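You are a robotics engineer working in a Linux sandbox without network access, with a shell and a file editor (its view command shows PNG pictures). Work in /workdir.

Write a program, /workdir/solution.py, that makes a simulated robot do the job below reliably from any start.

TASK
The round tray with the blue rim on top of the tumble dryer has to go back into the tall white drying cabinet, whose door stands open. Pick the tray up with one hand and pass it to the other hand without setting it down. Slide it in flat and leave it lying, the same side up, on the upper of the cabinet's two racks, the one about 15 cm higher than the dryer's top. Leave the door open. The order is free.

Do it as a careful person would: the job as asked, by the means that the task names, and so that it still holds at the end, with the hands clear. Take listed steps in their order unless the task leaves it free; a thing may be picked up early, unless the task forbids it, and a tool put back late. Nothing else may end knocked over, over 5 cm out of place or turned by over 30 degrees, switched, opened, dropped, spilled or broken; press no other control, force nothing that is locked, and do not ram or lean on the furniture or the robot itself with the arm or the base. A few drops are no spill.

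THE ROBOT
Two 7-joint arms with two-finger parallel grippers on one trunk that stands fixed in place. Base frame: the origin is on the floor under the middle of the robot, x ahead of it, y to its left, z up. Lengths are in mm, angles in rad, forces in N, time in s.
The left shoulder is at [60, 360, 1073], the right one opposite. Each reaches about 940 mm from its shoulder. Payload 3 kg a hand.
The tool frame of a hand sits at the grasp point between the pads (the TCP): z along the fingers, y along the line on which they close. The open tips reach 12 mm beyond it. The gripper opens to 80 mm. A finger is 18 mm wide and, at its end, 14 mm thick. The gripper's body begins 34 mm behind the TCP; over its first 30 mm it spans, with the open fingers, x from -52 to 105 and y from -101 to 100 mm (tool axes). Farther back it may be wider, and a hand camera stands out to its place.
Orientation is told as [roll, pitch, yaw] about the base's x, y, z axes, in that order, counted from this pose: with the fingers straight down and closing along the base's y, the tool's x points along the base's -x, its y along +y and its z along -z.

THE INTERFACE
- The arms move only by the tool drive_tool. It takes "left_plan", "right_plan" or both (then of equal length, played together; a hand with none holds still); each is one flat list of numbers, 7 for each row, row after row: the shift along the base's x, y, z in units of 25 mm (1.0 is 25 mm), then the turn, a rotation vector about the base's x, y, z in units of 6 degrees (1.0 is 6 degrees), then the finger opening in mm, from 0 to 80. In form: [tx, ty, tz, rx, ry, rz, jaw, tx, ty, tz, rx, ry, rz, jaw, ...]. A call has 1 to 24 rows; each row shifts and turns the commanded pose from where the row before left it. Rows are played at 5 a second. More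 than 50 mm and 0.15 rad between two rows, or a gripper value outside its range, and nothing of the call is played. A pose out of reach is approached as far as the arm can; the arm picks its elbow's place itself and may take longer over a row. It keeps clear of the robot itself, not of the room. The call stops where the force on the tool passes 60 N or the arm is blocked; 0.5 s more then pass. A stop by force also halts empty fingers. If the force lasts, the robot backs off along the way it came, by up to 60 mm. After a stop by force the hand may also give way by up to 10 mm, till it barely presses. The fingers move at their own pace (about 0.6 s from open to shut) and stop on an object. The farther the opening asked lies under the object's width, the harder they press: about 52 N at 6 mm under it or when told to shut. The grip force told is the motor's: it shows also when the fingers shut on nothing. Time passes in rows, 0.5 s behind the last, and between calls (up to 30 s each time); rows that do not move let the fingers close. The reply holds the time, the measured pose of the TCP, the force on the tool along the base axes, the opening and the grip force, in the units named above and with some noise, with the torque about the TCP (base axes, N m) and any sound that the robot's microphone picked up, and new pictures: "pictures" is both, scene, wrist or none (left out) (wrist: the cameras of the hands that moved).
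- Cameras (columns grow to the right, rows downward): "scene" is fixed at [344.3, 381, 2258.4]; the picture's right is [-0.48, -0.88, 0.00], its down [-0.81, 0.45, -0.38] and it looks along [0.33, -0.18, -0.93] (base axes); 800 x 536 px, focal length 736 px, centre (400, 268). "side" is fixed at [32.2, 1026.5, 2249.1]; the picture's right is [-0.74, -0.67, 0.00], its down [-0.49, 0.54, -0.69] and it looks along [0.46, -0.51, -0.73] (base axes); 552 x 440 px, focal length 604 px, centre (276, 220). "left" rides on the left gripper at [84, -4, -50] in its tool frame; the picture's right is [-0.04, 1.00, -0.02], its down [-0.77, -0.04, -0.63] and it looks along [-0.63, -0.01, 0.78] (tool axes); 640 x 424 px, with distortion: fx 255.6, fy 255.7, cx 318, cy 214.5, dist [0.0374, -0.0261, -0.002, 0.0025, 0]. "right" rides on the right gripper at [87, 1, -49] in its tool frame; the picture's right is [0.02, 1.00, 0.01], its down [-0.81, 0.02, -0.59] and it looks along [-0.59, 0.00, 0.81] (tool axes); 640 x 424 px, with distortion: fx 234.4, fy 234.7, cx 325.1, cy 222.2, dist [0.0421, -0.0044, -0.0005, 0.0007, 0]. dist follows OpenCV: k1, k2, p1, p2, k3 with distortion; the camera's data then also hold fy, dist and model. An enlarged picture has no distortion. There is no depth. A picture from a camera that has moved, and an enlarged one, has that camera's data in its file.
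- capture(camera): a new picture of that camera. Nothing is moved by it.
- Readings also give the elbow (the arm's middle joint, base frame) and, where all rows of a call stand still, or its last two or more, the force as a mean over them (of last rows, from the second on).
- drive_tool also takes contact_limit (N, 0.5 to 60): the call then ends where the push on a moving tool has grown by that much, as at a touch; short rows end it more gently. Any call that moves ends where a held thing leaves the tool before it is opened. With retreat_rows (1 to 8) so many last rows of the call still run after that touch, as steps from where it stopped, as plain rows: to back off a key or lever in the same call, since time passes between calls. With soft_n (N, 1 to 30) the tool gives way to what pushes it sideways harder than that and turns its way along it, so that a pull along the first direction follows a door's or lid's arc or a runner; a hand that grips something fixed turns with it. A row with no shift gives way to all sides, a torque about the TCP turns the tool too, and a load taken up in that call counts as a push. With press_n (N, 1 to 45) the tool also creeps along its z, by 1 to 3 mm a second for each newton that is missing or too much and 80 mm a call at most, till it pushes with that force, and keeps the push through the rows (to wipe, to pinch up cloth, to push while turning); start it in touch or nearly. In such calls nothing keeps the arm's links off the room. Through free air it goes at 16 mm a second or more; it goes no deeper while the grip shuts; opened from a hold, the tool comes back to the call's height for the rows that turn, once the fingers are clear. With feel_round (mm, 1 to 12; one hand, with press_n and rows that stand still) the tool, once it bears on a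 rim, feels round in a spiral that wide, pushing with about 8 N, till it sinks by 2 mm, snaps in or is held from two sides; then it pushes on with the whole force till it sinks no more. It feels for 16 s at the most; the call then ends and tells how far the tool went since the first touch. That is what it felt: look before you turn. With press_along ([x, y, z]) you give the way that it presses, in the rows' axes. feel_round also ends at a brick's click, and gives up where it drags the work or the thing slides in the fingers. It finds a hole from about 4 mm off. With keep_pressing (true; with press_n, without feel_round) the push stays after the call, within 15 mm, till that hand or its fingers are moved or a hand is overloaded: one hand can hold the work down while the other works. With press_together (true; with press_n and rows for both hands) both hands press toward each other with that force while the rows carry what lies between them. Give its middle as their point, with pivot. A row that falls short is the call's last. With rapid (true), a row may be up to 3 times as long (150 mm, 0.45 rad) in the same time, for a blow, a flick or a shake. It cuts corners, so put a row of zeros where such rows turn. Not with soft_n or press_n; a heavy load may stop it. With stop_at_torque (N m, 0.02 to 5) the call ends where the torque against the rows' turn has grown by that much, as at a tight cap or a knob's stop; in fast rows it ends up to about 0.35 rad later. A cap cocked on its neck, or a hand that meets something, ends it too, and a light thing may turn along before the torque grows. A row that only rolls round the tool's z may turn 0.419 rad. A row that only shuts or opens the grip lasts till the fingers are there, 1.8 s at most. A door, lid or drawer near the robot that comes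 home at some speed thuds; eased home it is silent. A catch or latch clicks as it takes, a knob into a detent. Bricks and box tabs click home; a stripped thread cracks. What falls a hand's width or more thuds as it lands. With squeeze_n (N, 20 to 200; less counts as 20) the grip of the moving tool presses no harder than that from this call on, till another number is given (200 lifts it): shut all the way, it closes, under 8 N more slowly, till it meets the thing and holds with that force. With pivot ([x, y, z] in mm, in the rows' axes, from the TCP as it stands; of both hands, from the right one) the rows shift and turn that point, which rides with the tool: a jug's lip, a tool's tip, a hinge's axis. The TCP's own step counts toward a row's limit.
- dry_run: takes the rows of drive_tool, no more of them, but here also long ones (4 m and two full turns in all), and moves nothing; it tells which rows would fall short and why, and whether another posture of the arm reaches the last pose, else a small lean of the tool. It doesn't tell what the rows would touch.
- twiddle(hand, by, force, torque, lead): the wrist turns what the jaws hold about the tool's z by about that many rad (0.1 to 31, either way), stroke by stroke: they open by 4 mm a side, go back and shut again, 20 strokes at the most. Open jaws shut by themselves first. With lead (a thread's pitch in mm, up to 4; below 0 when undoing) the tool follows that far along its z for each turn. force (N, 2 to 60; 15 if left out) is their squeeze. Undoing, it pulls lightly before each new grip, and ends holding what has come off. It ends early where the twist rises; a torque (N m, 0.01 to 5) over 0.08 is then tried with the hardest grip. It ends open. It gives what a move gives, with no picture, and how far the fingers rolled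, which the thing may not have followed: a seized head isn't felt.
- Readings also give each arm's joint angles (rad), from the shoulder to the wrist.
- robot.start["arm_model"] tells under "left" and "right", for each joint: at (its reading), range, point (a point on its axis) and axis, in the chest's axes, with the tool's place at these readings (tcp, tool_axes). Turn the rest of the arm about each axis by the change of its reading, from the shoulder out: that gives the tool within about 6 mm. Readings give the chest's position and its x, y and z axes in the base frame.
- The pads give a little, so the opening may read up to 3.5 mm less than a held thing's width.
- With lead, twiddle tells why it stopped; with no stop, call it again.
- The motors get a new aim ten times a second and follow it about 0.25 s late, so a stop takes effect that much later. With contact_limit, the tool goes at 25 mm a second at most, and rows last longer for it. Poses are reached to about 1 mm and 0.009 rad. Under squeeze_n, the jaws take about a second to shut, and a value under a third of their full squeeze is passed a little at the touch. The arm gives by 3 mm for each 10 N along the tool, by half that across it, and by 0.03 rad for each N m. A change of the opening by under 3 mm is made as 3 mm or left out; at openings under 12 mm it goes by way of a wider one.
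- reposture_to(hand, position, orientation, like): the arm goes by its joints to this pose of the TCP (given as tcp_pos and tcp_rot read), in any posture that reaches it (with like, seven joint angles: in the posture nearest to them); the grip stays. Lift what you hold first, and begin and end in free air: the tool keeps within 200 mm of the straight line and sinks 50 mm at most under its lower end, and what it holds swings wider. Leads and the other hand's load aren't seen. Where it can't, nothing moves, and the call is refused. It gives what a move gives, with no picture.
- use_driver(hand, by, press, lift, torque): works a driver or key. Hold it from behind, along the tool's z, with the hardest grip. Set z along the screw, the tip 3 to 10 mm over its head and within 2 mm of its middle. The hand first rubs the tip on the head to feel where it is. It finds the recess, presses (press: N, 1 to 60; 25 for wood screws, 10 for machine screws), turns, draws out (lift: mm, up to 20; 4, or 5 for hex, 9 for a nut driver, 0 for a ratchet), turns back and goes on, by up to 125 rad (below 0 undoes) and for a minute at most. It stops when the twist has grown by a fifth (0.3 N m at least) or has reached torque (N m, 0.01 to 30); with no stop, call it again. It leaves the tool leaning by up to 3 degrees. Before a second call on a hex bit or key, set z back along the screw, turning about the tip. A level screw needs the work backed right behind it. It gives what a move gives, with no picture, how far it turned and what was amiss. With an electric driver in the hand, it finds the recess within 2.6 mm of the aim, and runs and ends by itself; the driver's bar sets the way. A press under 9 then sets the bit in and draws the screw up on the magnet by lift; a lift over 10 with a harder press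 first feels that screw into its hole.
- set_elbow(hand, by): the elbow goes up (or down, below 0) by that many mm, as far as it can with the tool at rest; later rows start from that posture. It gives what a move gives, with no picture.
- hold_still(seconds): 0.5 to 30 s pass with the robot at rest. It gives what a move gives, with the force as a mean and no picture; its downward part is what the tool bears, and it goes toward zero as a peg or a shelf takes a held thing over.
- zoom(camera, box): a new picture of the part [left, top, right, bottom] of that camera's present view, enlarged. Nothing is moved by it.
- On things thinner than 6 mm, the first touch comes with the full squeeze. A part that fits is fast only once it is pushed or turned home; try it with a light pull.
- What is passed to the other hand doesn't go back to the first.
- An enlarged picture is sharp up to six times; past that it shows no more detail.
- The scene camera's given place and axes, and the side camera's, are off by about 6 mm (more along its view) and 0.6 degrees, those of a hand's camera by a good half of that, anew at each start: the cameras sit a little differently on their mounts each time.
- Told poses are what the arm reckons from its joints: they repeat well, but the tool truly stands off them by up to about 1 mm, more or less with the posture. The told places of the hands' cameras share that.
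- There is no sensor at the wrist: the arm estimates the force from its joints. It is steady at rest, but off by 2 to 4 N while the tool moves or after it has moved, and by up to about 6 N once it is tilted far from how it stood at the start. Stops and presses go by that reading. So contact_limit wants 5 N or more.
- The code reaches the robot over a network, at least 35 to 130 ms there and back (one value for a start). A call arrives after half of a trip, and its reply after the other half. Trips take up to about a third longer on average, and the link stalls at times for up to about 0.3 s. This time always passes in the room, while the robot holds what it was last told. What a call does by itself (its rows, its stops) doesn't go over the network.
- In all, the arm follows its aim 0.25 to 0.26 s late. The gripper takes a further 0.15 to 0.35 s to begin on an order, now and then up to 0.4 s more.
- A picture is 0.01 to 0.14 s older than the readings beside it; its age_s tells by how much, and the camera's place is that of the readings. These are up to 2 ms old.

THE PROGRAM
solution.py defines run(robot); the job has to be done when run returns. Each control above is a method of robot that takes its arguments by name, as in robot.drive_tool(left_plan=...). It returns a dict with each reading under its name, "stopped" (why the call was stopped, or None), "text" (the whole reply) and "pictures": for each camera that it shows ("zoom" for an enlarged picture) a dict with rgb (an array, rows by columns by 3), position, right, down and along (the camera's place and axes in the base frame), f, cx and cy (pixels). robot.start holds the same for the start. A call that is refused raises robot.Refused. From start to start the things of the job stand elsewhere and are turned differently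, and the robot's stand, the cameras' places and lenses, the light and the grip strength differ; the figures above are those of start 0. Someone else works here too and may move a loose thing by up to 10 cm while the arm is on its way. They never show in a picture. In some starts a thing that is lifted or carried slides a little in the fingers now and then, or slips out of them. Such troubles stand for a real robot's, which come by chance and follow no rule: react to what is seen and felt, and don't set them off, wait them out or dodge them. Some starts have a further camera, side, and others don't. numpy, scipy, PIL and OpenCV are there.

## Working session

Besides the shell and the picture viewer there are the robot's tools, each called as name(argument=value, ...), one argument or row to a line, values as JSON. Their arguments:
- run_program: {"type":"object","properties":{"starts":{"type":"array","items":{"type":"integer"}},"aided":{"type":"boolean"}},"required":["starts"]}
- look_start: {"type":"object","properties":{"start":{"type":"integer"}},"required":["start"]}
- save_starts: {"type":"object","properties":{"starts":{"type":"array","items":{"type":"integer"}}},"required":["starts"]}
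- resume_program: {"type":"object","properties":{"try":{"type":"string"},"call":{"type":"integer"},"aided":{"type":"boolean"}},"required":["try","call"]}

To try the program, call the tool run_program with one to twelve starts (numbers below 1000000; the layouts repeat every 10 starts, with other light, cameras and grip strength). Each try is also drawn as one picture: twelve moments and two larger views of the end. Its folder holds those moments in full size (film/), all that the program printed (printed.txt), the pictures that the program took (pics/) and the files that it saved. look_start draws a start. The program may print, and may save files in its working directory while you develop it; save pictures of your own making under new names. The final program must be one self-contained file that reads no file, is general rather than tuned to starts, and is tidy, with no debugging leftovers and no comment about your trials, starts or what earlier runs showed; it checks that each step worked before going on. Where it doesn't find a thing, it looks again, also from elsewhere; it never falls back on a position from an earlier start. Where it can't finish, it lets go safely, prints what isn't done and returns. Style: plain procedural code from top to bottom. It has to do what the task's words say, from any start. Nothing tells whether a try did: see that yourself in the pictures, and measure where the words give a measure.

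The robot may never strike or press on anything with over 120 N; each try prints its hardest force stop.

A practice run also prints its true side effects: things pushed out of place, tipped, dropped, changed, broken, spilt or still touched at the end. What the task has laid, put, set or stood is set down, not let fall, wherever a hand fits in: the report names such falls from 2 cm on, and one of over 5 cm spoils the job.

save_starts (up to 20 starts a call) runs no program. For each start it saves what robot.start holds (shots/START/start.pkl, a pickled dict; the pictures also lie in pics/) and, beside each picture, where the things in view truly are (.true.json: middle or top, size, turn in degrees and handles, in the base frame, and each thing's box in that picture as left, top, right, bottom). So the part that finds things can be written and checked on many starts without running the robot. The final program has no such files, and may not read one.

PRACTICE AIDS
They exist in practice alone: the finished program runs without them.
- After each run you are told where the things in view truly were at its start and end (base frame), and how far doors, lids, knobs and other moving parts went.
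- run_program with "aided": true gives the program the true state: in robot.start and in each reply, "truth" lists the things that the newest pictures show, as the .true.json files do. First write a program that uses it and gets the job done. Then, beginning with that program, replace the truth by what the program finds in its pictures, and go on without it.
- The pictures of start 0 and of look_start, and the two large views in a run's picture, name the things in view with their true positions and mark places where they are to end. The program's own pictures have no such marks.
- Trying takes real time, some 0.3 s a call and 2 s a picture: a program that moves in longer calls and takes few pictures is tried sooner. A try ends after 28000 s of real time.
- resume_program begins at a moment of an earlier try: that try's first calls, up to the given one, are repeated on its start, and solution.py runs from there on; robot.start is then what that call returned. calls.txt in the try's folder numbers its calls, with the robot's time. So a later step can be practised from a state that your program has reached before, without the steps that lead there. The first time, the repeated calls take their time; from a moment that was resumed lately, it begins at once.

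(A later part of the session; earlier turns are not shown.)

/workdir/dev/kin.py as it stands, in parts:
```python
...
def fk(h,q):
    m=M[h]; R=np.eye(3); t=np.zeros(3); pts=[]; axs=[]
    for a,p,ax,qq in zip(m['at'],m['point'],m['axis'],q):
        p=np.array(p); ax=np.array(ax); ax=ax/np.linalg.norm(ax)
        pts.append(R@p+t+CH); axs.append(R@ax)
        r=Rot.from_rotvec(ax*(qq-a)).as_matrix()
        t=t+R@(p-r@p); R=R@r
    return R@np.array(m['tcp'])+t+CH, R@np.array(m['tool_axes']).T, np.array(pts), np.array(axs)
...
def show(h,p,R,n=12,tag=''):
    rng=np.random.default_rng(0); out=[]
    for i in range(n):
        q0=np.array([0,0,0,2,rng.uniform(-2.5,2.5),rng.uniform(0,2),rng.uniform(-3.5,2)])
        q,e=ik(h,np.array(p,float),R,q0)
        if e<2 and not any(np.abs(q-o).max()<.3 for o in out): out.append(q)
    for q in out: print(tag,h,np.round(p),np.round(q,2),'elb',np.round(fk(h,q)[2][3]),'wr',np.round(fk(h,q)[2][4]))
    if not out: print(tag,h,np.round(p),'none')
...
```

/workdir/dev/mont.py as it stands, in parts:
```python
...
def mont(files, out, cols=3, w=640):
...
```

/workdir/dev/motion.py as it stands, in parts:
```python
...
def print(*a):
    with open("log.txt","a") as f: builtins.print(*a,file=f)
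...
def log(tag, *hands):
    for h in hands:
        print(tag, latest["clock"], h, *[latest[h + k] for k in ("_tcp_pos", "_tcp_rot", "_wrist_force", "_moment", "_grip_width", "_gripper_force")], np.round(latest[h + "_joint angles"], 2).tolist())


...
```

```bash
cd /workdir && cat > dev/data.py <<'E'
import json, glob, cv2, numpy as np
def load(f):
    f=f[:-4] if f.endswith('.png') else f
    d=json.load(open(f+'.json')); d={k:(np.array(v,float) if isinstance(v,list) else v) for k,v in d.items()}
    d['rgb']=cv2.imread(f+'.png')[:,:,::-1].copy(); d['file']=f
    return d
def truth(start,name):
    for s in (start%10,start%10+10):
        for f in glob.glob(f'/workdir/shots/{s}/pics/*.true.json'):
            for t in json.load(open(f))['things']:
                if t['name']==name: return t
def runs(*pats):
    out=[]
    for p in pats: out+=sorted(glob.glob(f'/workdir/runs/{p}_start*'),key=lambda d:int(d.split('start')[-1]))
    return [(int(d.split('start')[-1]),d) for d in out]
def pics(d,cam): return sorted(glob.glob(f'{d}/pics/*_{cam}.png'))
E
cat > dev/vision.py <<'E'
import cv2
import numpy as np
from scipy.optimize import least_squares
UP = np.array([0.0, 0.0, 1.0])
def heading(deg):
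    return np.array([np.cos(np.radians(deg)), np.sin(np.radians(deg)), 0.0])

# ---------------------------------------------------------------- pictures

def project(pic, points):
    """Columns and rows of base-frame points in a picture, and which of them lie inside it."""
    d = np.asarray(points, float) - pic["position"]
    depth = d @ pic["along"]
    x = d @ pic["right"] / np.maximum(depth, 1e-3)
    y = d @ pic["down"] / np.maximum(depth, 1e-3)
    rr = np.minimum(x * x + y * y, 4.0)
    k1, k2, p1, p2, k3 = pic.get("dist", np.zeros(5))
    gain = 1 + rr * (k1 + rr * (k2 + rr * k3))
    u = pic["cx"] + pic["f"] * (x * gain + 2 * p1 * x * y + p2 * (rr + 2 * x * x))
    v = pic["cy"] + pic.get("fy", pic["f"]) * (y * gain + p1 * (rr + 2 * y * y) + 2 * p2 * x * y)
    rows, cols = pic["rgb"].shape[:2]
    return u, v, (depth > 1) & (rr < 3.2) & (u > 1) & (u < cols - 2) & (v > 1) & (v < rows - 2)


def sample(pic, image, points):
    """The image's values at a 2-D grid of base-frame points, and which of them are in view."""
    u, v, seen = project(pic, points)
    u, v = (np.clip(a, -10, 5000).astype(np.float32) for a in (u, v))
    return cv2.remap(image, u, v, cv2.INTER_LINEAR, borderMode=cv2.BORDER_REPLICATE), seen


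def log_colours(pic):
    """Logarithm of the colours: differences in it don't depend on brightness or colour cast."""
    return np.log(cv2.GaussianBlur(np.asarray(pic["rgb"], np.float32), (0, 0), 0.7) + 10)


def blueness(pic):
    colours = log_colours(pic)
    return colours[..., 2] - colours[..., 0]


# ---------------------------------------------------------------- finding the tray

TRAY_RADIUS = 155.0
INLAY = 0.74

def guess_tray(pic, heights, area):
    """Rough middle of the tray's top: the best match of a blue ring on one of these level planes."""
    cell = 6.0
    xs, ys = np.arange(area[0] - 210, area[1] + 210, cell), np.arange(area[2] - 210, area[3] + 210, cell)
    blue, pad, best = blueness(pic), int(205 / cell), (0.0, None)
    for z in heights:
        plan, seen = sample(pic, blue, np.stack(np.meshgrid(xs, ys, [z], indexing="ij"), -1)[:, :, 0])
        plan = np.where(seen, plan, np.nan)
        score = 0.0
        for angle in range(0, 360, 10):
            cuts = []
            for share in (0.3, 0.6, 0.87, 1.25):
                i, j = pad + np.round(heading(angle)[:2] * share * TRAY_RADIUS / cell).astype(int)
                cuts.append(plan[i:i + len(xs) - 2 * pad, j:j + len(ys) - 2 * pad])
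            inward = cuts[2] - np.fmax(cuts[0], cuts[1])
            outward = np.nan_to_num(cuts[2] - cuts[3], nan=0.1)
            score = score + np.clip(np.nan_to_num(inward) / 0.4, 0, 1) * np.clip(0.4 + outward / 0.3, 0, 1) / 36
        score = cv2.GaussianBlur(score, (0, 0), 1.0)
        i, j = np.unravel_index(score.argmax(), score.shape)
        if score[i, j] > best[0]:
            best = (score[i, j], np.array([xs[i + pad], ys[j + pad], z]))
    return best
E
cat > dev/t1.py <<'E'
import sys,time; sys.path.insert(0,'/workdir/dev')
from data import *; from vision import *
np.set_printoptions(suppress=True,linewidth=200,precision=2)
for s,d in runs('002','003'):
    t=np.array(truth(s,'round tray')['centre'])+[0,0,6]
    R=pics(d,'right'); L=pics(d,'left')
    if len(R)<3: continue
    out=[]
    for f in R[0:4]+[L[4],L[1],L[2]]:
        p=load(f); t0=time.time()
        sc,c=guess_tray(p,np.arange(820,1080,15.),(450,1100,-700,100))
        out.append(f"{sc:.2f} {np.round(c-t).astype(int)}")
    # colours
    p=load(R[1]); ang=np.radians(np.arange(0,360,5)); ring=lambda r:t+np.stack([r*np.cos(ang),r*np.sin(ang),0*ang],-1)[None]
    print(s,' | '.join(out),'%.2f'%(time.time()-t0),np.median(sample(p,p['rgb'],ring(135))[0][0],0),np.median(sample(p,p['rgb'],ring(70))[0][0],0))
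E
python3 dev/t1.py
```

```text
0 0.83 [-13   7   7] | 1.00 [11  1 -8] | 1.00 [11  7 -8] | 0.80 [29 31 -8] | 1.00 [17 -5 -8] | 0.63 [ 47 -29 -23] | 0.49 [ 35 -95 -23] 0.11 [ 53. 118. 166.] [ 72. 100.  78.]
1 1.00 [-4  3  2] | 1.00 [-4  3  2] | 1.00 [-4  3  2] | 0.93 [ 2 -3  2] | 1.00 [  2  -9 -13] | 0.18 [194  75   2] | 0.33 [ 164 -279  -88] 0.10 [ 51.5 131.5 156. ] [ 87. 106.  67.]
2 0.94 [ 13  -1 -13] | 1.00 [ 19  -7 -13] | 1.00 [ 31  11 -13] | 0.93 [ -5 -13   2] | 0.76 [ 49 -55 -28] | 0.06 [ -23  -79 -163] | 0.18 [ -29 -205 -148] 0.10 [ 37.5 106.  140.5] [69. 86. 60.]
3 1.00 [ 7 -5 -9] | 1.00 [ 7 -5 -9] | 1.00 [13  1 -9] | 0.92 [19 25 -9] | 1.00 [-11   1   6] | 0.20 [ 241 -293 -159] | 0.41 [ 13 -53  -9] 0.10 [ 40.  136.  169.5] [ 85.5 110.   69. ]
4 0.87 [  5   1 -10] | 1.00 [ 11  -5 -10] | 1.00 [ 23   7 -10] | 0.84 [ 17  25 -10] | 1.00 [ 17 -23 -10] | 0.08 [257 319  95] | 0.15 [ 167 -299   20] 0.10 [ 41.  116.5 149.5] [76. 94. 63.]
5 1.00 [ 5  5 -1] | 1.00 [ 5  5 -1] | 1.00 [ 5  5 -1] | 0.82 [17 -1 -1] | 1.00 [-7 -1 -1] | 0.37 [ 215 -211 -151] | 0.46 [ 23 -49 -16] 0.10 [ 35.  104.  125.5] [70.  85.5 52. ]
6 1.00 [-3 -4 -7] | 1.00 [-3 -4 -7] | 1.00 [ 3  2 -7] | 0.93 [ 9 14 -7] | 1.00 [ 3 -4 -7] | 0.70 [ 45 -46 -37] | 0.72 [ 33 -52 -22] 0.10 [ 41.   98.5 132.5] [66. 83. 59.]
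8 1.00 [12 -5 -6] | 1.00 [12  1 -6] | 1.00 [24 13 -6] | 0.79 [18 13 -6] | 1.00 [ 12 -11 -21] | 0.95 [ 18 -23 -21] | 0.55 [  30 -101  -36] 0.11 [ 45.5 129.  162. ] [ 77. 106.  72.]
9 1.00 [-5  6  6] | 1.00 [ 7  0 -9] | 1.00 [-11   0   6] | 0.86 [ 1 -6  6] | 1.00 [ 1 -6 -9] | 0.07 [-167  174 -159] | 0.16 [-35 216  51] 0.11 [ 65.5 132.5 159. ] [ 92.5 111.   85. ]
10 0.86 [-7  1  7] | 1.00 [11  1 -8] | 1.00 [17  7 -8] | 0.93 [17 19 -8] | 1.00 [11 -5 -8] | 1.00 [11 -5 -8] | 0.58 [ 29 -65 -23] 0.11 [ 40. 121. 183.] [ 78.  101.5  68. ]
11 1.00 [2 3 2] | 1.00 [ 14  -3 -13] | 1.00 [-4  3  2] | 0.94 [ 2 -9  2] | 1.00 [  8  -9 -13] | 0.14 [218  63 -43] | 0.13 [-112  315  -13] 0.12 [ 56.  114.  144.5] [77. 94. 68.]
12 1.00 [ 1 -7  2] | 1.00 [ 25 -13 -13] | 1.00 [ 1 -7  2] | 0.94 [ 19  11 -13] | 1.00 [ 1 -1  2] | 0.23 [  61  -67 -163] | 0.23 [-155 -145  -58] 0.11 [ 44.  123.  158.5] [ 79. 101.  70.]
```

```bash
cd /workdir && cat >> dev/vision.py <<'E'


def rim_marks(pic, top, radius, outer, span):
    """Points on the blue ring's inner or outer border, with the pixels that one mm makes across each."""
    spokes = np.array([heading(a) for a in range(0, 360, 4)])
    radii = radius + np.arange(-span, span + 0.1, 0.5)
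    cuts, seen = sample(pic, blueness(pic), top + spokes[:, None] * radii[:, None])
    steps = (cuts[:, 8:] - cuts[:, :-8]) * (seen[:, 8:] & seen[:, :-8]) * (-1 if outer else 1)
    marks = top + spokes * radii[4:-4][steps.argmax(1)][:, None]
    scale = np.hypot(*np.subtract(project(pic, marks + spokes)[:2], project(pic, marks)[:2]))
    keep = steps.max(1) > 0.25 * np.minimum(scale, 1.0)
    if outer:
        # On the near side the tray's blue wall hides where its top ends.
        keep &= ((marks - pic["position"]) * spokes).sum(1) > 0
    return marks[keep], scale[keep]


def rim_misses(shape, borders):
    """By how many pixels the marks miss a ring given as x, y, z, inner and outer radius."""
    misses = []
    for eye, marks, scale, outer in borders:
        on_plane = eye + (marks - eye) * ((shape[2] - eye[2]) / (marks[:, 2:] - eye[2]))
        misses.append((np.linalg.norm(on_plane[:, :2] - shape[:2], axis=1) - shape[3 + outer]) * scale)
    return np.concatenate(misses)


def fit_tray(pics, shape, free):
    """Fits the first `free` numbers of the ring to the pictures; also gives how many marks agree."""
    shape = np.array(shape, float)
    for span in (34, 20, 12):
        borders = [(pic["position"], *rim_marks(pic, shape[:3], shape[3 + outer], outer, span), outer)
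                   for pic in pics for outer in (0, 1)]
        if sum(len(b[1]) for b in borders) < 15:
            return shape, 0
        shape[:free] = least_squares(lambda s: rim_misses(np.r_[s, shape[free:]], borders), shape[:free],
                                     loss="cauchy", f_scale=span / 12).x
    return shape, (np.abs(rim_misses(shape, borders)) < 2.0).sum() / len(pics)
E
cat > dev/t1.py <<'E'
import sys,time; sys.path.insert(0,'/workdir/dev')
from data import *; from vision import *
np.set_printoptions(suppress=True,linewidth=200,precision=1)
for s,d in runs('002','003'):
    t=np.array(truth(s,'round tray')['centre'])+[0,0,6]
    R=pics(d,'right'); L=pics(d,'left')
    if len(R)<3: continue
    out=[]; P=[load(f) for f in R[1:4]+[L[4]]]
    for p in P:
        sc,c=guess_tray(p,np.arange(820,1080,15.),(450,1100,-700,100))
        sh,n=fit_tray([p],[*c,115,155],3)
        out.append(f"{n:.0f} {np.round(sh[:3]-t).astype(int)}")
    for q in (P[:2],P[:3],P):
        sh,n=fit_tray(q,sh,5); out.append(f"{n:.0f} {np.round(sh[:3]-t).astype(int)} {sh[3:]}")
    print(s,' | '.join(out))
E
python3 dev/t1.py
```

```text
0 144 [ 9  4 -7] | 139 [ 5  6 -5] | 131 [7 5 3] | 142 [-1  3  4] | 141 [ 2  4 -3] [113.  155.7] | 94 [1 2 4] [110.9 149.5] | 104 [-1  3  3] [112.9 152.4]
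1 147 [ 1  1 -1] | 144 [-1  2  0] | 134 [-2 -1  2] | 143 [  1 -10  -9] | 146 [-2  2  1] [114.4 154.7] | 141 [-1  1  1] [115.1 155.3] | 124 [-1  1  1] [114.9 155.1]
2 143 [ 5 -1 -4] | 144 [2 2 0] | 138 [ 0 -1 -1] | 98 [ 24 -20 -11] | 142 [-2  1  1] [113.2 154.5] | 137 [ 2  0 -1] [115.  156.2] | 121 [ 3  1 -2] [114.6 156.3]
3 146 [ 7 -3 -8] | 146 [ 8  2 -6] | 143 [ 4  4 -1] | 142 [-3 -6  3] | 146 [ 1 -1 -2] [113.1 152.2] | 139 [-1 -1  1] [112.2 150.7] | 136 [-1 -2  2] [112.  150.6]
4 144 [ 3 -1 -1] | 144 [1 1 1] | 132 [-3 -2  1] | 142 [-2 -6  3] | 144 [-1  0  2] [114.  154.4] | 132 [0 0 0] [115.  155.9] | 134 [-3 -2  2] [114.6 156.2]
5 135 [5 3 1] | 131 [2 5 2] | 108 [ 2 -2  2] | 143 [-1 -7 -4] | 136 [0 4 4] [114.1 154.1] | 120 [4 2 0] [116.6 159.3] | 105 [3 1 1] [116.1 159. ]
6 148 [ 0 -2 -7] | 146 [ 2  0 -6] | 137 [-3  3 -1] | 144 [ 2 -6 -7] | 147 [-2 -3 -4] [114.1 153.6] | 127 [-8 -3  1] [112.  151.7] | 128 [-7 -2  0] [112.5 152.3]
8 142 [ 5 -1  3] | 136 [ 3 -4  6] | 117 [-2 -2  2] | 142 [  0  -7 -10] | 140 [ 3 -2  5] [114.3 156.5] | 109 [ 4 -1  3] [114.6 155.1] | 87 [ 3 -1  3] [114.7 154.6]
9 150 [ 4  3 -4] | 148 [ 1  6 -2] | 141 [2 2 3] | 144 [-2 -5 -7] | 149 [-1  5  0] [114.3 153.3] | 120 [-1  5  2] [113.3 152.1] | 102 [-2  5  2] [113.3 152.1]
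10 141 [ 6 -1 -2] | 139 [ 0 -2  3] | 137 [3 2 0] | 143 [ 6 -1 -3] | 134 [ 1 -1  2] [113.7 158.2] | 136 [ 1 -1  1] [113.5 156.3] | 136 [1 0 1] [113.7 156.3]
11 146 [ 7 -2 -4] | 145 [ 6  3 -2] | 148 [ 4 -1 -1] | 143 [ 2 -4 -7] | 146 [1 0 1] [113.  153.5] | 145 [ 4  0 -1] [114.7 155. ] | 128 [ 4  0 -1] [114.6 154.8]
12 135 [ 5 -6  2] | 141 [ 3 -4  5] | 127 [ 5 -2 -5] | 142 [-8  3 10] | 137 [ 0 -5  5] [112.7 159.1] | 98 [ 9 -6 -2] [114.8 159.1] | 105 [ 6 -6  1] [114.4 161.6]
```

```bash
cd /workdir && cat >> dev/vision.py <<'E'


# ---------------------------------------------------------------- finding the rack

DIPS = np.radians(np.arange(2.0, 80.0, 0.15))
SLANTS = np.arange(-1.4, 1.4, 0.01)


def level_edges(pic, colours, yaw, length):
    """Contrast of level lines that run square to the heading `yaw`, by dip and sideways slant of the view."""
    rays = np.cos(DIPS)[:, None] * heading(yaw) - np.sin(DIPS)[:, None] * UP
    fan, seen = sample(pic, colours, pic["position"] + 500 * (rays[:, None] + SLANTS[:, None] * heading(yaw + 90)))
    steps = (np.roll(fan, 1, 0) - np.roll(fan, -1, 0)) * seen[..., None]
    steps[[0, -1]] = 0
    return np.linalg.norm(cv2.blur(np.clip(steps, -0.15, 0.15), (length, 1)), axis=2), seen


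def fit_rack(pics, heights):
    """The rack's front edge: the level line that all pictures show. Gives its middle, heading, length, score."""
    colours = [log_colours(pic) for pic in pics]
    yaws = np.arange(-20, 20.1, 0.5)
    yaw = yaws[np.argmax([sum((level_edges(pic, c, yaw, 81)[0] ** 3).sum() for pic, c in zip(pics, colours))
                          for yaw in yaws])]
    ahead, across = heading(yaw), heading(yaw + 90)
    depths, sides = np.arange(520.0, 900.0, 2.0), np.arange(-150.0, 1200.0, 10.0)
    d, z, s = np.meshgrid(depths, heights, sides, indexing="ij", sparse=True)
    weakest, views = 1.0, 0
    for pic, c in zip(pics, colours):
        edges, seen = level_edges(pic, c, yaw, 7)
        edges = cv2.GaussianBlur(cv2.dilate(edges / (edges + 0.08), np.ones((5, 1))), (1, 0), 0, sigmaY=2.0)
        out, drop = d - pic["position"] @ ahead, pic["position"][2] - z
        row = np.searchsorted(DIPS, np.arctan2(drop, out)).clip(0, len(DIPS) - 1)
        col = np.searchsorted(SLANTS, (s - pic["position"] @ across) / np.hypot(out, drop)).clip(0, len(SLANTS) - 1)
        weakest = np.minimum(weakest, np.where(seen[row, col], edges[row, col], 1.0))
        views = views + seen[row, col]
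    total = np.cumsum(np.where(views >= 2, weakest, 0.0) - 0.38, axis=2)
    stretch = total - np.minimum.accumulate(total, axis=2)
    i, j, end = np.unravel_index(stretch.argmax(), stretch.shape)
    begin = total[i, j, :end + 1].argmin()
    middle = depths[i] * ahead + (sides[begin] + sides[end] + 10) / 2 * across + heights[j] * UP
    global DBG; DBG=(stretch.max(2),weakest[i,j],i,j)
    return middle, yaw, sides[end] - sides[begin], stretch.max()
E
cat > dev/t2.py <<'E'
import sys,time; sys.path.insert(0,'/workdir/dev')
from data import *; from vision import *; import vision
np.set_printoptions(suppress=True,linewidth=250,precision=1)
for s,d in runs('002','003'):
    r=truth(s,'drying cabinet upper rack'); yaw=r['yaw']+90; e=np.array(r['top'])-220*heading(yaw)
    L=pics(d,'left')
    if len(L)<3: continue
    t0=time.time()
    m,y,l,sc=fit_rack([load(f) for f in L[1:4]],np.arange(880,1100,2.))
    S,w,i,j=vision.DBG; S=S.copy(); S[max(0,i-15):i+15,max(0,j-12):j+12]=0
    print(s,m-e,y-yaw,l,'%.1f second %.1f'%(sc,S.max()),'%.1fs'%(time.time()-t0),''.join(str(int(v*9.99)) for v in w))
E
python3 dev/t2.py
```

```text
0 [-4.9 -4.6 -8. ] 0.0 670.0 23.5 second 8.9 3.1s 111113444344444444311000002332112111466677777777777777777777777777777777777777777777777777777777666766531000223045654100000000000000000
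1 [ -3.  -14.9 -13. ] 0.5 660.0 23.4 second 8.5 2.4s 222222222222110000010110001133321124567777777777777777777777777777777777777777777777777777777777777642100122001000000001100000000000000
2 [-1.4  0.5 -7. ] 0.0 660.0 23.0 second 7.8 2.3s 555555544322111111111112345666677777777777777777777777777777777777777777777777777777777765311121111101000000000000000000000000000000000
3 [  1.8 -20.8  -7. ] 0.5 680.0 24.6 second 16.0 2.4s 554454222221100000000023321113567777777777777777777777777777777777777777777777777777777777777776531111100000000000000000000000000000000
4 [ -4.5 -13.2  -6. ] 1.0 660.0 24.2 second 12.6 2.3s 444444344444321000002311123566777777777777777777777777777777777777777777777777777777777777765211100000000000000000000000000000000000000
5 [ -3.6 -13.3 -10. ] 0.5 660.0 23.6 second 8.9 2.4s 555454345654322222110000001111211312245677777777777777777777777777777777777777777777777777777777777776431100231000004100000000000000000
6 [ -3.4 -10.8 -13. ] 0.0 650.0 23.0 second 14.6 2.4s 134544444442452454321000111002222022112456777777777777777777777777777777777777777777777777777777776666642201012100000000000000000000000
8 [ -4.3  -8.7 -15. ] 0.0 650.0 23.1 second 8.2 2.5s 223333333333333333332111103332111001255667777777777777777777777777777777777777777777777777777777777764330000119999999999999999999999999
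9 [ -4.3  -5.9 -11. ] 0.0 660.0 23.6 second 12.2 2.5s 111111111111110111000233211235677777777777777777777777777777777777777777777777777777777777776533111100000000000000000100001111099999999
10 [-5.2  0.4 -8. ] 0.0 640.0 23.1 second 9.3 2.4s 222223555535555554431100011333212211235667777777777777777777777777777777777777777777777777777777777664221002230000000000000000000000000
11 [-10.6  -5.8  -9. ] 0.0 650.0 23.1 second 8.0 2.4s 444444442332211000001000000000313211356677777777777777777777777777777777777777777777777777777777777764220102330000001000000000000000000
12 [ 2.5 -5.1 -9. ] -0.5 680.0 24.2 second 11.9 2.4s 111111111111111111100112466767777777777777777777777777777777777777777777777777777777777776542111000000000000000000000000000000000000000
```

```bash
cd /workdir && for d in runs/003_*; do echo "$d: $(sed '/^shut/q' $d/log.txt | grep -E '^ +(mv|snap)' | grep -o '\[[^]]*\]' | sed 's/\.0//g'| uniq | tr -d ' ' | tr '\n' ' ')"; done; python3 - <<'E'
import glob,re,ast,numpy as np
np.set_printoptions(suppress=True,linewidth=200,precision=2)
rows={}
for f in glob.glob('/workdir/runs/003_*/log.txt'):
    k=0
    for l in open(f):
        m=re.match(r'(\w+) [\d.]+ (left|right) ',l)
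        if m:
            L=re.findall(r'\[[^]]*\]',l); rows.setdefault((k,m[1],m[2]),[]).append(ast.literal_eval(L[-1])+ast.literal_eval(L[2])+ast.literal_eval(L[3])+[float(x) for x in l.split('] ')[4].split(' [')[0].split()]); k+=1
for k,v in rows.items():
    v=np.array(v)
    if k[1] in('v4','H','carry','at','v3'): print(k,v[:,:7].min(0),v[:,:7].max(0))
    if k[1] in('shut',): print(v[:,-2:].T)
E
```

```text
runs/003_start1: [748,-379,977] 
runs/003_start10: [895,-233,972] 
runs/003_start11: [748,-379,977] 
runs/003_start12: [905,-363,977] 
runs/003_start2: [905,-363,977] [906,-360,977] 
runs/003_start3: [791,-383,973] 
runs/003_start4: [847,-401,974] 
runs/003_start5: [763,-279,980] 
runs/003_start6: [729,-234,971] 
runs/003_start7: 
runs/003_start8: [858,-185,985] 
runs/003_start9: [683,-340,973] 
(4, 'v3', 'left') [-0.13 -0.95 -0.54  2.86 -0.39  0.66 -0.34] [ 0.06 -0.88 -0.34  2.88 -0.11  0.71 -0.13]
(5, 'v3', 'right') [-0.5  -1.51 -1.72  0.45  0.16  1.57 -0.78] [ 2.34  1.25 -0.23  1.94  1.92  2.11 -0.01]
(6, 'v4', 'left') [ 0.26 -0.65 -0.07  1.9  -0.04  1.18  0.17] [ 0.48 -0.22  0.54  2.22  0.08  1.56  0.23]
(7, 'v4', 'right') [-0.47 -1.51 -1.72  0.43  0.16  1.57 -0.94] [ 2.34  1.43 -0.19  1.94  1.96  2.06 -0.01]
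(8, 'at', 'right') [-0.37 -1.61 -1.77  0.64  0.17  1.32 -0.93] [ 2.34  1.31 -0.16  1.96  1.98  1.95 -0.16]
[[12.  11.9 11.9 12.  12.  12.  12.  12.  12.  12.  12. ]
 [63.2 49.3 59.7 63.3 35.3 41.6 32.  60.1 68.3 60.8 57.8]]
(11, 'H', 'right') [-0.04 -1.44 -1.56  2.8   0.35  0.39 -1.02] [ 1.41 -0.22  0.05  2.93  1.58  1.58 -0.33]
(12, 'H', 'left') [ 0.35 -0.78 -0.85  2.77  1.13  1.22 -0.65] [ 0.72 -0.59 -0.53  2.79  1.28  1.47 -0.57]
(13, 'at', 'right') [-0.04 -1.44 -1.57  2.8   0.35  0.4  -1.02] [ 1.41 -0.22  0.05  2.93  1.58  1.58 -0.34]
(14, 'at', 'left') [ 0.58 -0.41 -1.06  2.79  1.54  1.17 -1.04] [ 1.21 -0.22 -0.43  2.8   1.66  1.41 -1.03]
(19, 'carry', 'left') [ 0.14 -0.71 -1.13  2.92  0.96  1.23 -0.97] [ 0.45 -0.43 -0.79  2.94  1.14  1.49 -0.82]
(20, 'carry', 'left') [-0.21 -0.77 -1.38  2.65  0.8   1.25 -0.98] [-0.06 -0.24 -1.12  2.88  1.13  1.59 -0.75]
(21, 'carry', 'left') [ 0.22 -0.62 -1.99  2.14  1.74  0.74 -1.38] [ 1.48  0.44 -0.94  2.51  2.34  1.55 -0.83]
(22, 'carry', 'left') [ 0.17 -0.7  -2.04  2.13  1.72  0.77 -1.45] [ 1.51  0.52 -0.92  2.52  2.39  1.62 -0.86]
```

```bash
cd /workdir && python3 - <<'E'
import pickle,numpy as np,sys,glob,re,ast
sys.path.insert(0,'dev')
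from kin import *; from data import truth
np.set_printoptions(suppress=True,linewidth=200,precision=2)
for s in range(20):
    d=pickle.load(open(f'shots/{s}/start.pkl','rb')); o=[]
    for h in('left','right'):
        R=Rot.from_euler('xyz',d[h+'_tcp_rot']).as_matrix()@np.diag([-1,1,-1]); p=d['pictures'][h]
        o+= [np.round(R.T@(p['position']-d[h+'_tcp_pos'])).astype(int),R.T@p['along'],round(p['f'])]
    print(s,*o,np.array(d['left_joint angles'])[:3],np.array(d['right_joint angles'])[:3])
for s in (2,4,9):
  for l in open(f'runs/003_start{s}/log.txt'):
    m=re.match(r'(v2|v3|H|carry|pushed) [\d.]+ (left|right) ',l)
    if m and (s==9 or m[1] in('carry',)):
        q=ast.literal_eval(re.findall(r'\[[^]]*\]',l)[-1]); print(s,m[1],m[2],q,np.round(fk(m[2],q)[2][3]))
E
```

```text
0 [ 86  -5 -50] [-0.63 -0.01  0.77] 256 [ 85   1 -50] [-0.59  0.    0.81] 234 [ 0.06 -0.55  0.08] [ 0.41 -0.03  0.09]
1 [ 91   5 -48] [-0.52 -0.03  0.86] 252 [ 85  -6 -49] [-0.55 -0.06  0.83] 234 [ 0.05 -0.45  0.07] [ 0.17 -0.16  0.1 ]
2 [ 96  -5 -52] [-0.63  0.03  0.78] 232 [ 90  -2 -49] [-0.53  0.01  0.85] 207 [ 0.3  -0.26  0.13] [ 0.2  -0.1   0.09]
3 [ 86   4 -51] [-0.53  0.01  0.85] 220 [ 85  -5 -49] [-0.56 -0.    0.83] 210 [ 0.1  -0.33  0.16] [0.15 0.2  0.1 ]
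4 [ 95  -3 -52] [-0.59  0.01  0.81] 260 [ 89  -4 -50] [-0.6  -0.04  0.8 ] 213 [ 0.12 -0.34  0.12] [ 0.12 -0.35  0.15]
5 [ 95  -3 -53] [-0.52 -0.01  0.86] 249 [ 94   0 -53] [-0.62 -0.05  0.78] 243 [ 0.06 -0.57  0.08] [0.16 0.21 0.09]
6 [ 87   0 -49] [-0.5  -0.06  0.86] 234 [ 92  -5 -51] [-0.58  0.03  0.81] 209 [ 0.08 -0.24  0.07] [0.33 0.06 0.08]
7 [ 90   3 -49] [-0.63  0.05  0.78] 226 [ 91   2 -52] [-0.53  0.02  0.85] 251 [ 0.13 -0.35  0.13] [ 0.1  -0.27  0.14]
8 [ 90   0 -53] [-0.52 -0.06  0.85] 240 [ 92   4 -50] [-0.59 -0.01  0.81] 251 [ 0.09 -0.47 -0.05] [ 0.35 -0.24  0.16]
9 [ 90  -1 -54] [-0.57 -0.    0.82] 305 [ 93   5 -52] [-0.54  0.05  0.84] 259 [0.06 0.07 0.07] [ 0.1  -0.18  0.08]
10 [ 94   1 -53] [-0.5  -0.04  0.86] 224 [ 95   5 -53] [-0.49  0.05  0.87] 242 [-0.03 -0.38 -0.04] [0.46 0.05 0.07]
11 [ 86  -5 -48] [-0.52  0.06  0.85] 245 [ 91   4 -50] [-0.56 -0.02  0.83] 196 [ 0.24 -0.39  0.14] [ 0.13 -0.04  0.1 ]
12 [ 94  -1 -49] [-0.52 -0.07  0.85] 232 [ 95  -4 -54] [-0.52  0.01  0.85] 226 [ 0.11 -0.34  0.11] [ 0.09 -0.03  0.1 ]
13 [ 88   2 -53] [-0.63 -0.04  0.78] 238 [ 82  -2 -48] [-0.54  0.04  0.84] 234 [ 0.06 -0.1  -0.01] [ 0.1 -0.2  0.1]
14 [ 90   3 -52] [-0.54  0.01  0.84] 254 [ 92   4 -49] [-0.6   0.04  0.8 ] 230 [ 0.11 -0.11  0.11] [ 0.12 -0.32  0.1 ]
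15 [ 90   1 -49] [-0.63 -0.04  0.78] 248 [ 91   1 -54] [-0.59 -0.06  0.8 ] 230 [ 0.05 -0.3   0.08] [ 0.29 -0.31  0.16]
16 [ 86   3 -50] [-0.61  0.04  0.79] 248 [ 85   5 -50] [-0.61 -0.02  0.79] 203 [ 0.08 -0.5   0.12] [0.24 0.04 0.09]
17 [ 87  -3 -50] [-0.6  -0.02  0.8 ] 248 [ 94   4 -52] [-0.51  0.03  0.86] 260 [ 0.17 -0.35  0.16] [0.21 0.01 0.09]
18 [ 94  -2 -52] [-0.58 -0.02  0.82] 259 [ 86   2 -52] [-0.58  0.04  0.81] 237 [ 0.08 -0.25 -0.05] [ 0.5  -0.16  0.09]
19 [ 87   2 -54] [-0.6  -0.04  0.8 ] 219 [ 83   5 -50] [-0.54 -0.02  0.84] 207 [0.14 0.11 0.08] [0.27 0.01 0.08]
2 carry left [0.45, -0.71, -1.13, 2.94, 0.96, 1.23, -0.82] [ -69.  505. 1336.]
2 carry left [-0.09, -0.77, -1.28, 2.88, 0.8, 1.25, -0.75] [-149.  421. 1316.]
2 carry left [1.2, -0.56, -1.61, 2.45, 2.09, 0.74, -1.38] [  75.  549. 1339.]
2 carry left [1.32, -0.61, -1.76, 2.44, 2.08, 0.78, -1.45] [  90.  568. 1323.]
4 carry left [0.26, -0.49, -0.91, 2.92, 1.1, 1.43, -0.94] [ -24.  450. 1376.]
4 carry left [-0.16, -0.53, -1.19, 2.83, 0.95, 1.42, -0.88] [ -84.  414. 1361.]
4 carry left [0.54, 0.38, -0.98, 2.27, 2.34, 1.34, -0.89] [ 232.  337. 1349.]
4 carry left [0.48, 0.47, -0.93, 2.27, 2.39, 1.42, -0.92] [ 256.  332. 1332.]
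9 v2 left [0.01, -0.65, -0.56, 2.26, -0.18, 1.24, -0.62] [ -75.  405. 1367.]
9 v2 right [0.1, -0.48, -0.37, 2.31, 0.0, 1.09, -0.68] [ -15. -397. 1389.]
9 v3 left [-0.08, -0.9, -0.4, 2.87, -0.2, 0.67, -0.28] [-142.  376. 1329.]
9 v3 right [-0.16, 0.53, -0.68, 1.83, 1.52, 2.1, -0.78] [ 264. -445. 1313.]
9 H right [0.38, -0.23, -0.36, 2.8, 1.54, 1.49, -1.02] [  73. -386. 1398.]
9 H left [0.42, -0.61, -0.59, 2.77, 1.26, 1.44, -0.65] [ -35.  453. 1371.]
9 carry left [0.21, -0.46, -0.87, 2.92, 1.12, 1.46, -0.96] [ -18.  441. 1380.]
9 carry left [-0.19, -0.48, -1.19, 2.8, 0.97, 1.44, -0.9] [ -71.  413. 1367.]
9 carry left [0.46, 0.34, -0.98, 2.31, 2.3, 1.34, -0.92] [ 223.  355. 1356.]
9 carry left [0.4, 0.43, -0.92, 2.31, 2.36, 1.43, -0.94] [ 249.  352. 1339.]
9 pushed left [0.1, 0.46, -0.33, 1.68, 0.26, 0.78, -0.31] [ 272.  366. 1321.]
```

```bash
cd /workdir && grep -E '^(v3|v4|at|shut).* right' runs/003_start2/log.txt | head -4 | cut -c1-190;  grep -E '^(v3|v4|at|shut).* right' runs/003_start12/log.txt | head -4| cut -c1-190; grep -E '^v3.* right' runs/003_*/log.txt | sed 's/:.*80.0//' | cut -c1-100; python3 - <<'E'
import sys; sys.path.insert(0,'dev')
from data import *; from mont import mont
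fs=[]
for s in (2,9,6):
    d=f'runs/003_start{s}'; fs+=pics(d,'right')[2:5]+[pics(d,'left')[4]]
mont(fs,'dev/m1.png',4,480)
E
```

```text
v3 12.1 right [825.0, -577.3, 1087.4] [1.572, -0.002, -0.358] [-2.2, 3.1, 1.2] [0.39, -0.28, -0.33] 79.9 0.1 [2.34, -1.51, -1.72, 0.45, 0.16, 1.57, -0.01]
v4 15.7 right [824.7, -576.8, 1087.3] [1.571, -0.002, -0.355] [-2.3, 2.2, 2.2] [0.24, -0.14, -0.39] 79.9 0.1 [2.34, -1.51, -1.72, 0.45, 0.16, 1.57, -0.01]
at 19.0 right [860.1, -485.9, 977.9] [1.569, 0.005, -0.351] [-2.9, 1.5, 4.3] [0.04, -0.11, -0.33] 79.9 0.1 [2.34, -1.61, -1.77, 0.71, 0.17, 1.32, -0.16]
shut 22.1 right [860.1, -485.2, 978.3] [1.567, 0.003, -0.351] [-2.7, 2.1, 3.1] [0.18, -0.13, -0.31] 12.0 35.3 [2.33, -1.61, -1.77, 0.72, 0.17, 1.32, -0.16]
v3 10.1 right [817.7, -577.4, 1090.3] [1.543, -0.019, -0.338] [-1.7, -2.6, -0.3] [0.04, -0.19, -0.29] 80.0 0.1 [-0.5, 1.25, -0.23, 0.49, 1.72, 1.84, -0.2]
v4 15.7 right [834.5, -549.9, 981.1] [1.571, 0.004, -0.359] [-1.5, -4.6, -0.2] [0.21, -0.38, -0.09] 80.0 0.0 [-0.47, 1.43, -0.19, 0.43, 1.71, 1.76, -0.29]
at 17.8 right [860.0, -484.8, 977.8] [1.569, 0.003, -0.349] [-1.9, -3.8, -0.8] [0.0, -0.21, -0.12] 80.0 0.1 [-0.37, 1.31, -0.16, 0.64, 1.69, 1.68, -0.37]
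shut 20.7 right [859.7, -485.0, 977.5] [1.569, 0.002, -0.351] [-1.2, -3.1, -0.2] [-0.16, -0.25, -0.2] 11.9 59.7 [-0.37, 1.31, -0.16, 0.64, 1.69, 1.68, -0.38]
runs/003_start1/log.txt 0.1 [-0.29, 0.72, -0.58, 1.51, 1.66, 2.11, -0.62]
runs/003_start10/log.txt 0.0 [-0.04, 0.89, -0.57, 1.26, 1.92, 1.84, -0.46]
runs/003_start11/log.txt:v3 10.8 right [669.0, -594.9, 1087.8] [1.571, -0.002, -0.349] [1.7, 4.2, 0.
runs/003_start12/log.txt 0.1 [-0.5, 1.25, -0.23, 0.49, 1.72, 1.84, -0.2]
runs/003_start2/log.txt:v3 12.1 right [825.0, -577.3, 1087.4] [1.572, -0.002, -0.358] [-2.2, 3.1, 1.
runs/003_start3/log.txt 0.0 [-0.36, 0.83, -0.5, 1.31, 1.7, 2.06, -0.54]
runs/003_start4/log.txt:v3 10.1 right [768.8, -616.5, 1082.8] [1.572, 0.009, -0.347] [-0.7, 2.3, -2.
runs/003_start5/log.txt:v3 10.2 right [684.6, -495.9, 1090.1] [1.567, -0.002, -0.347] [-3.1, -1.1, 2
runs/003_start6/log.txt 0.0 [0.18, 0.5, -0.81, 1.94, 1.69, 1.97, -0.75]
runs/003_start8/log.txt 0.1 [0.05, 0.68, -0.55, 1.54, 1.84, 1.78, -0.56]
runs/003_start9/log.txt:v3 10.8 right [605.0, -556.3, 1082.9] [1.571, -0.009, -0.344] [-3.8, -0.6, -
```

View /workdir/dev/m1.png

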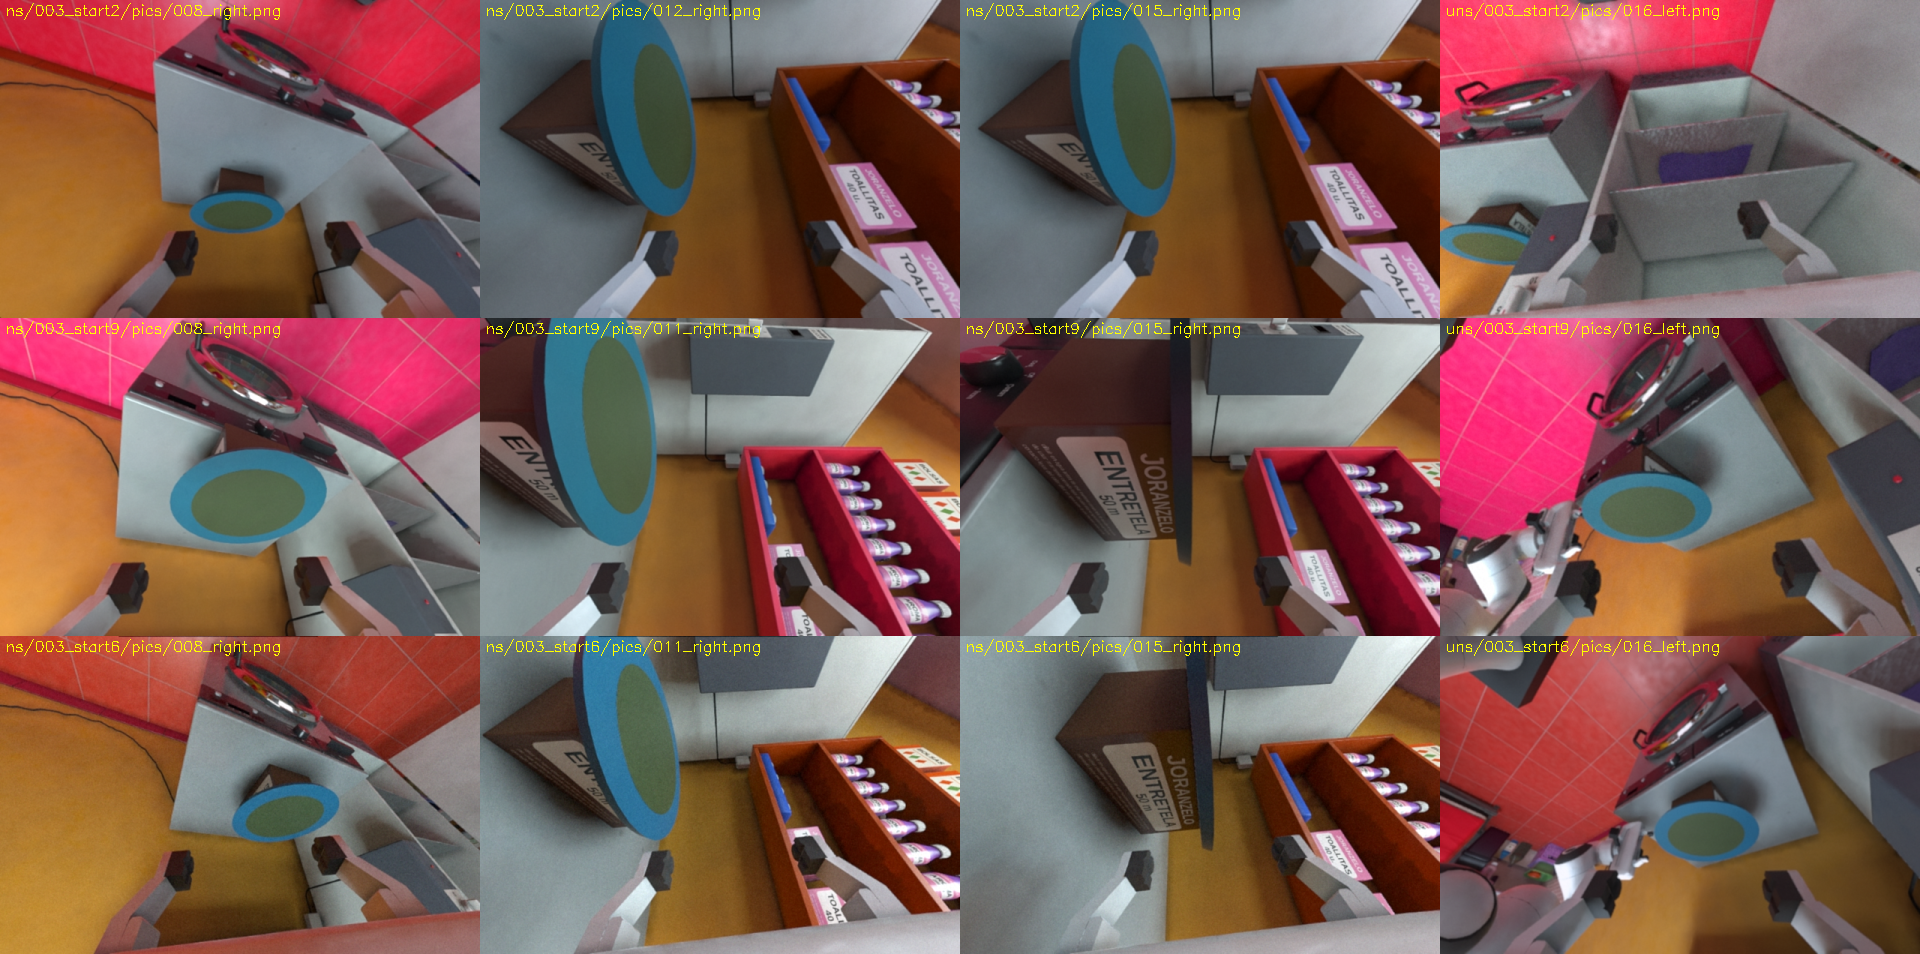

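```bash
cd /workdir && cat >> dev/vision.py <<'E'


# ---------------------------------------------------------------- finding the carton under the tray

def fit_carton(pics, tray):
    """The carton's near right corner, from the foot lines of its two dark faces. Gives corner, heading, score."""
    cell, reach = 3.0, 44
    offsets = np.arange(-260.0, 160.0, cell)
    shades = [log_colours(pic)[..., 2] for pic in pics]
    best = (None, 0.0, 0.0)
    for yaw in range(-30, 31, 3):
        flat = offsets[:, None, None] * heading(yaw) + offsets[:, None] * heading(yaw + 90)
        for drop in range(108, 160, 4):
            points = tray[:3] + flat - drop * UP
            score = 0.0
            for pic, shade in zip(pics, shades):
                plan, seen = sample(pic, shade, points)
                sight = points - pic["position"]
                seen &= np.linalg.norm((flat + sight * drop / sight[..., 2:])[..., :2], axis=2) > tray[4] + 20
                for axis in (0, 1):
                    steps = np.clip(np.roll(plan, 1, axis) - np.roll(plan, -1, axis), -0.1, 0.3) / 0.3
                    steps *= seen & (sight @ heading(yaw + 90 * axis) > 0)
                    score = score + cv2.blur(steps, (1, reach) if axis else (reach, 1), anchor=(0, 0))
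            i, j = np.unravel_index(score[:-reach, :-reach].argmax(), (len(offsets) - reach,) * 2)
            if score[i, j] > best[2]:
                best = (points[i, j], yaw, score[i, j])
    return best
E
cat > dev/t3.py <<'E'
import sys,time; sys.path.insert(0,'/workdir/dev')
from data import *; from vision import *
np.set_printoptions(suppress=True,linewidth=200,precision=1)
for s,d in runs('002','003'):
    t=np.array(truth(s,'round tray')['centre'])+[0,0,6]
    b=truth(s,'fusing tape box')
    R=pics(d,'right'); L=pics(d,'left')
    if len(R)<3: continue
    if b: yaw=(b['yaw']+270)%180-90; k=np.array(b['centre'])-110*heading(yaw)-80*heading(yaw+90)-60*UP
    else: yaw=truth(s,'drying cabinet upper rack')['yaw']+90; k=t-95*heading(yaw)-80*heading(yaw+90)-132*UP
    out=[]; P=[load(f) for f in R[1:4]]
    sh,n=fit_tray(P[:2],[*t,115,155],5)
    for q in (P[:2],P):
        t0=time.time(); c,y,sc=fit_carton(q,sh)
        out.append(f"{np.round(c-k)} {y-yaw} {sc:.2f} {time.time()-t0:.1f}s")
    print(s,bool(b),' | '.join(out))
E
python3 dev/t3.py
```

```text
0 False [ 26.  25. -27.] -4.0 2.70 0.7s | [14. 15. -7.] -1.0 3.93 1.0s
1 True [ -18. -270.    1.] 26.0 1.99 0.7s | [-4. -3.  1.] -1.0 3.60 1.0s
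2 False [16. -4.  5.] 4.0 3.00 0.7s | [ 10. -14.   1.] -2.0 4.32 1.0s
3 True [-3. -2.  2.] -3.0 2.52 0.7s | [-2. -8. 10.] 0.0 4.15 1.0s
4 False [11. 16.  2.] 5.0 2.67 0.7s | [-2.  2. 10.] -1.0 4.26 1.0s
5 True [ 3.  4. -0.] -2.0 2.92 0.7s | [-0. -2.  4.] -2.0 4.52 1.1s
6 True [-213. -143.    8.] -8.0 2.80 0.7s | [-9. -5.  4.] -2.0 3.75 1.2s
8 False [15. -3. -3.] 0.0 2.99 0.8s | [ -6. -15.  17.] -3.0 3.90 1.2s
9 True [-119.   57.    8.] -1.0 1.79 0.8s | [-119.   57.    8.] -1.0 1.79 1.2s
10 False [1. 8. 6.] -4.0 2.82 0.8s | [ 1. 11.  6.] -4.0 4.19 1.2s
11 True [-1. 13.  1.] -1.0 2.25 0.8s | [-3. -2.  1.] -4.0 3.95 1.2s
12 False [ 18. -10.   9.] 4.0 3.00 0.8s | [  9. -20.   9.] -2.0 4.35 1.2s
```

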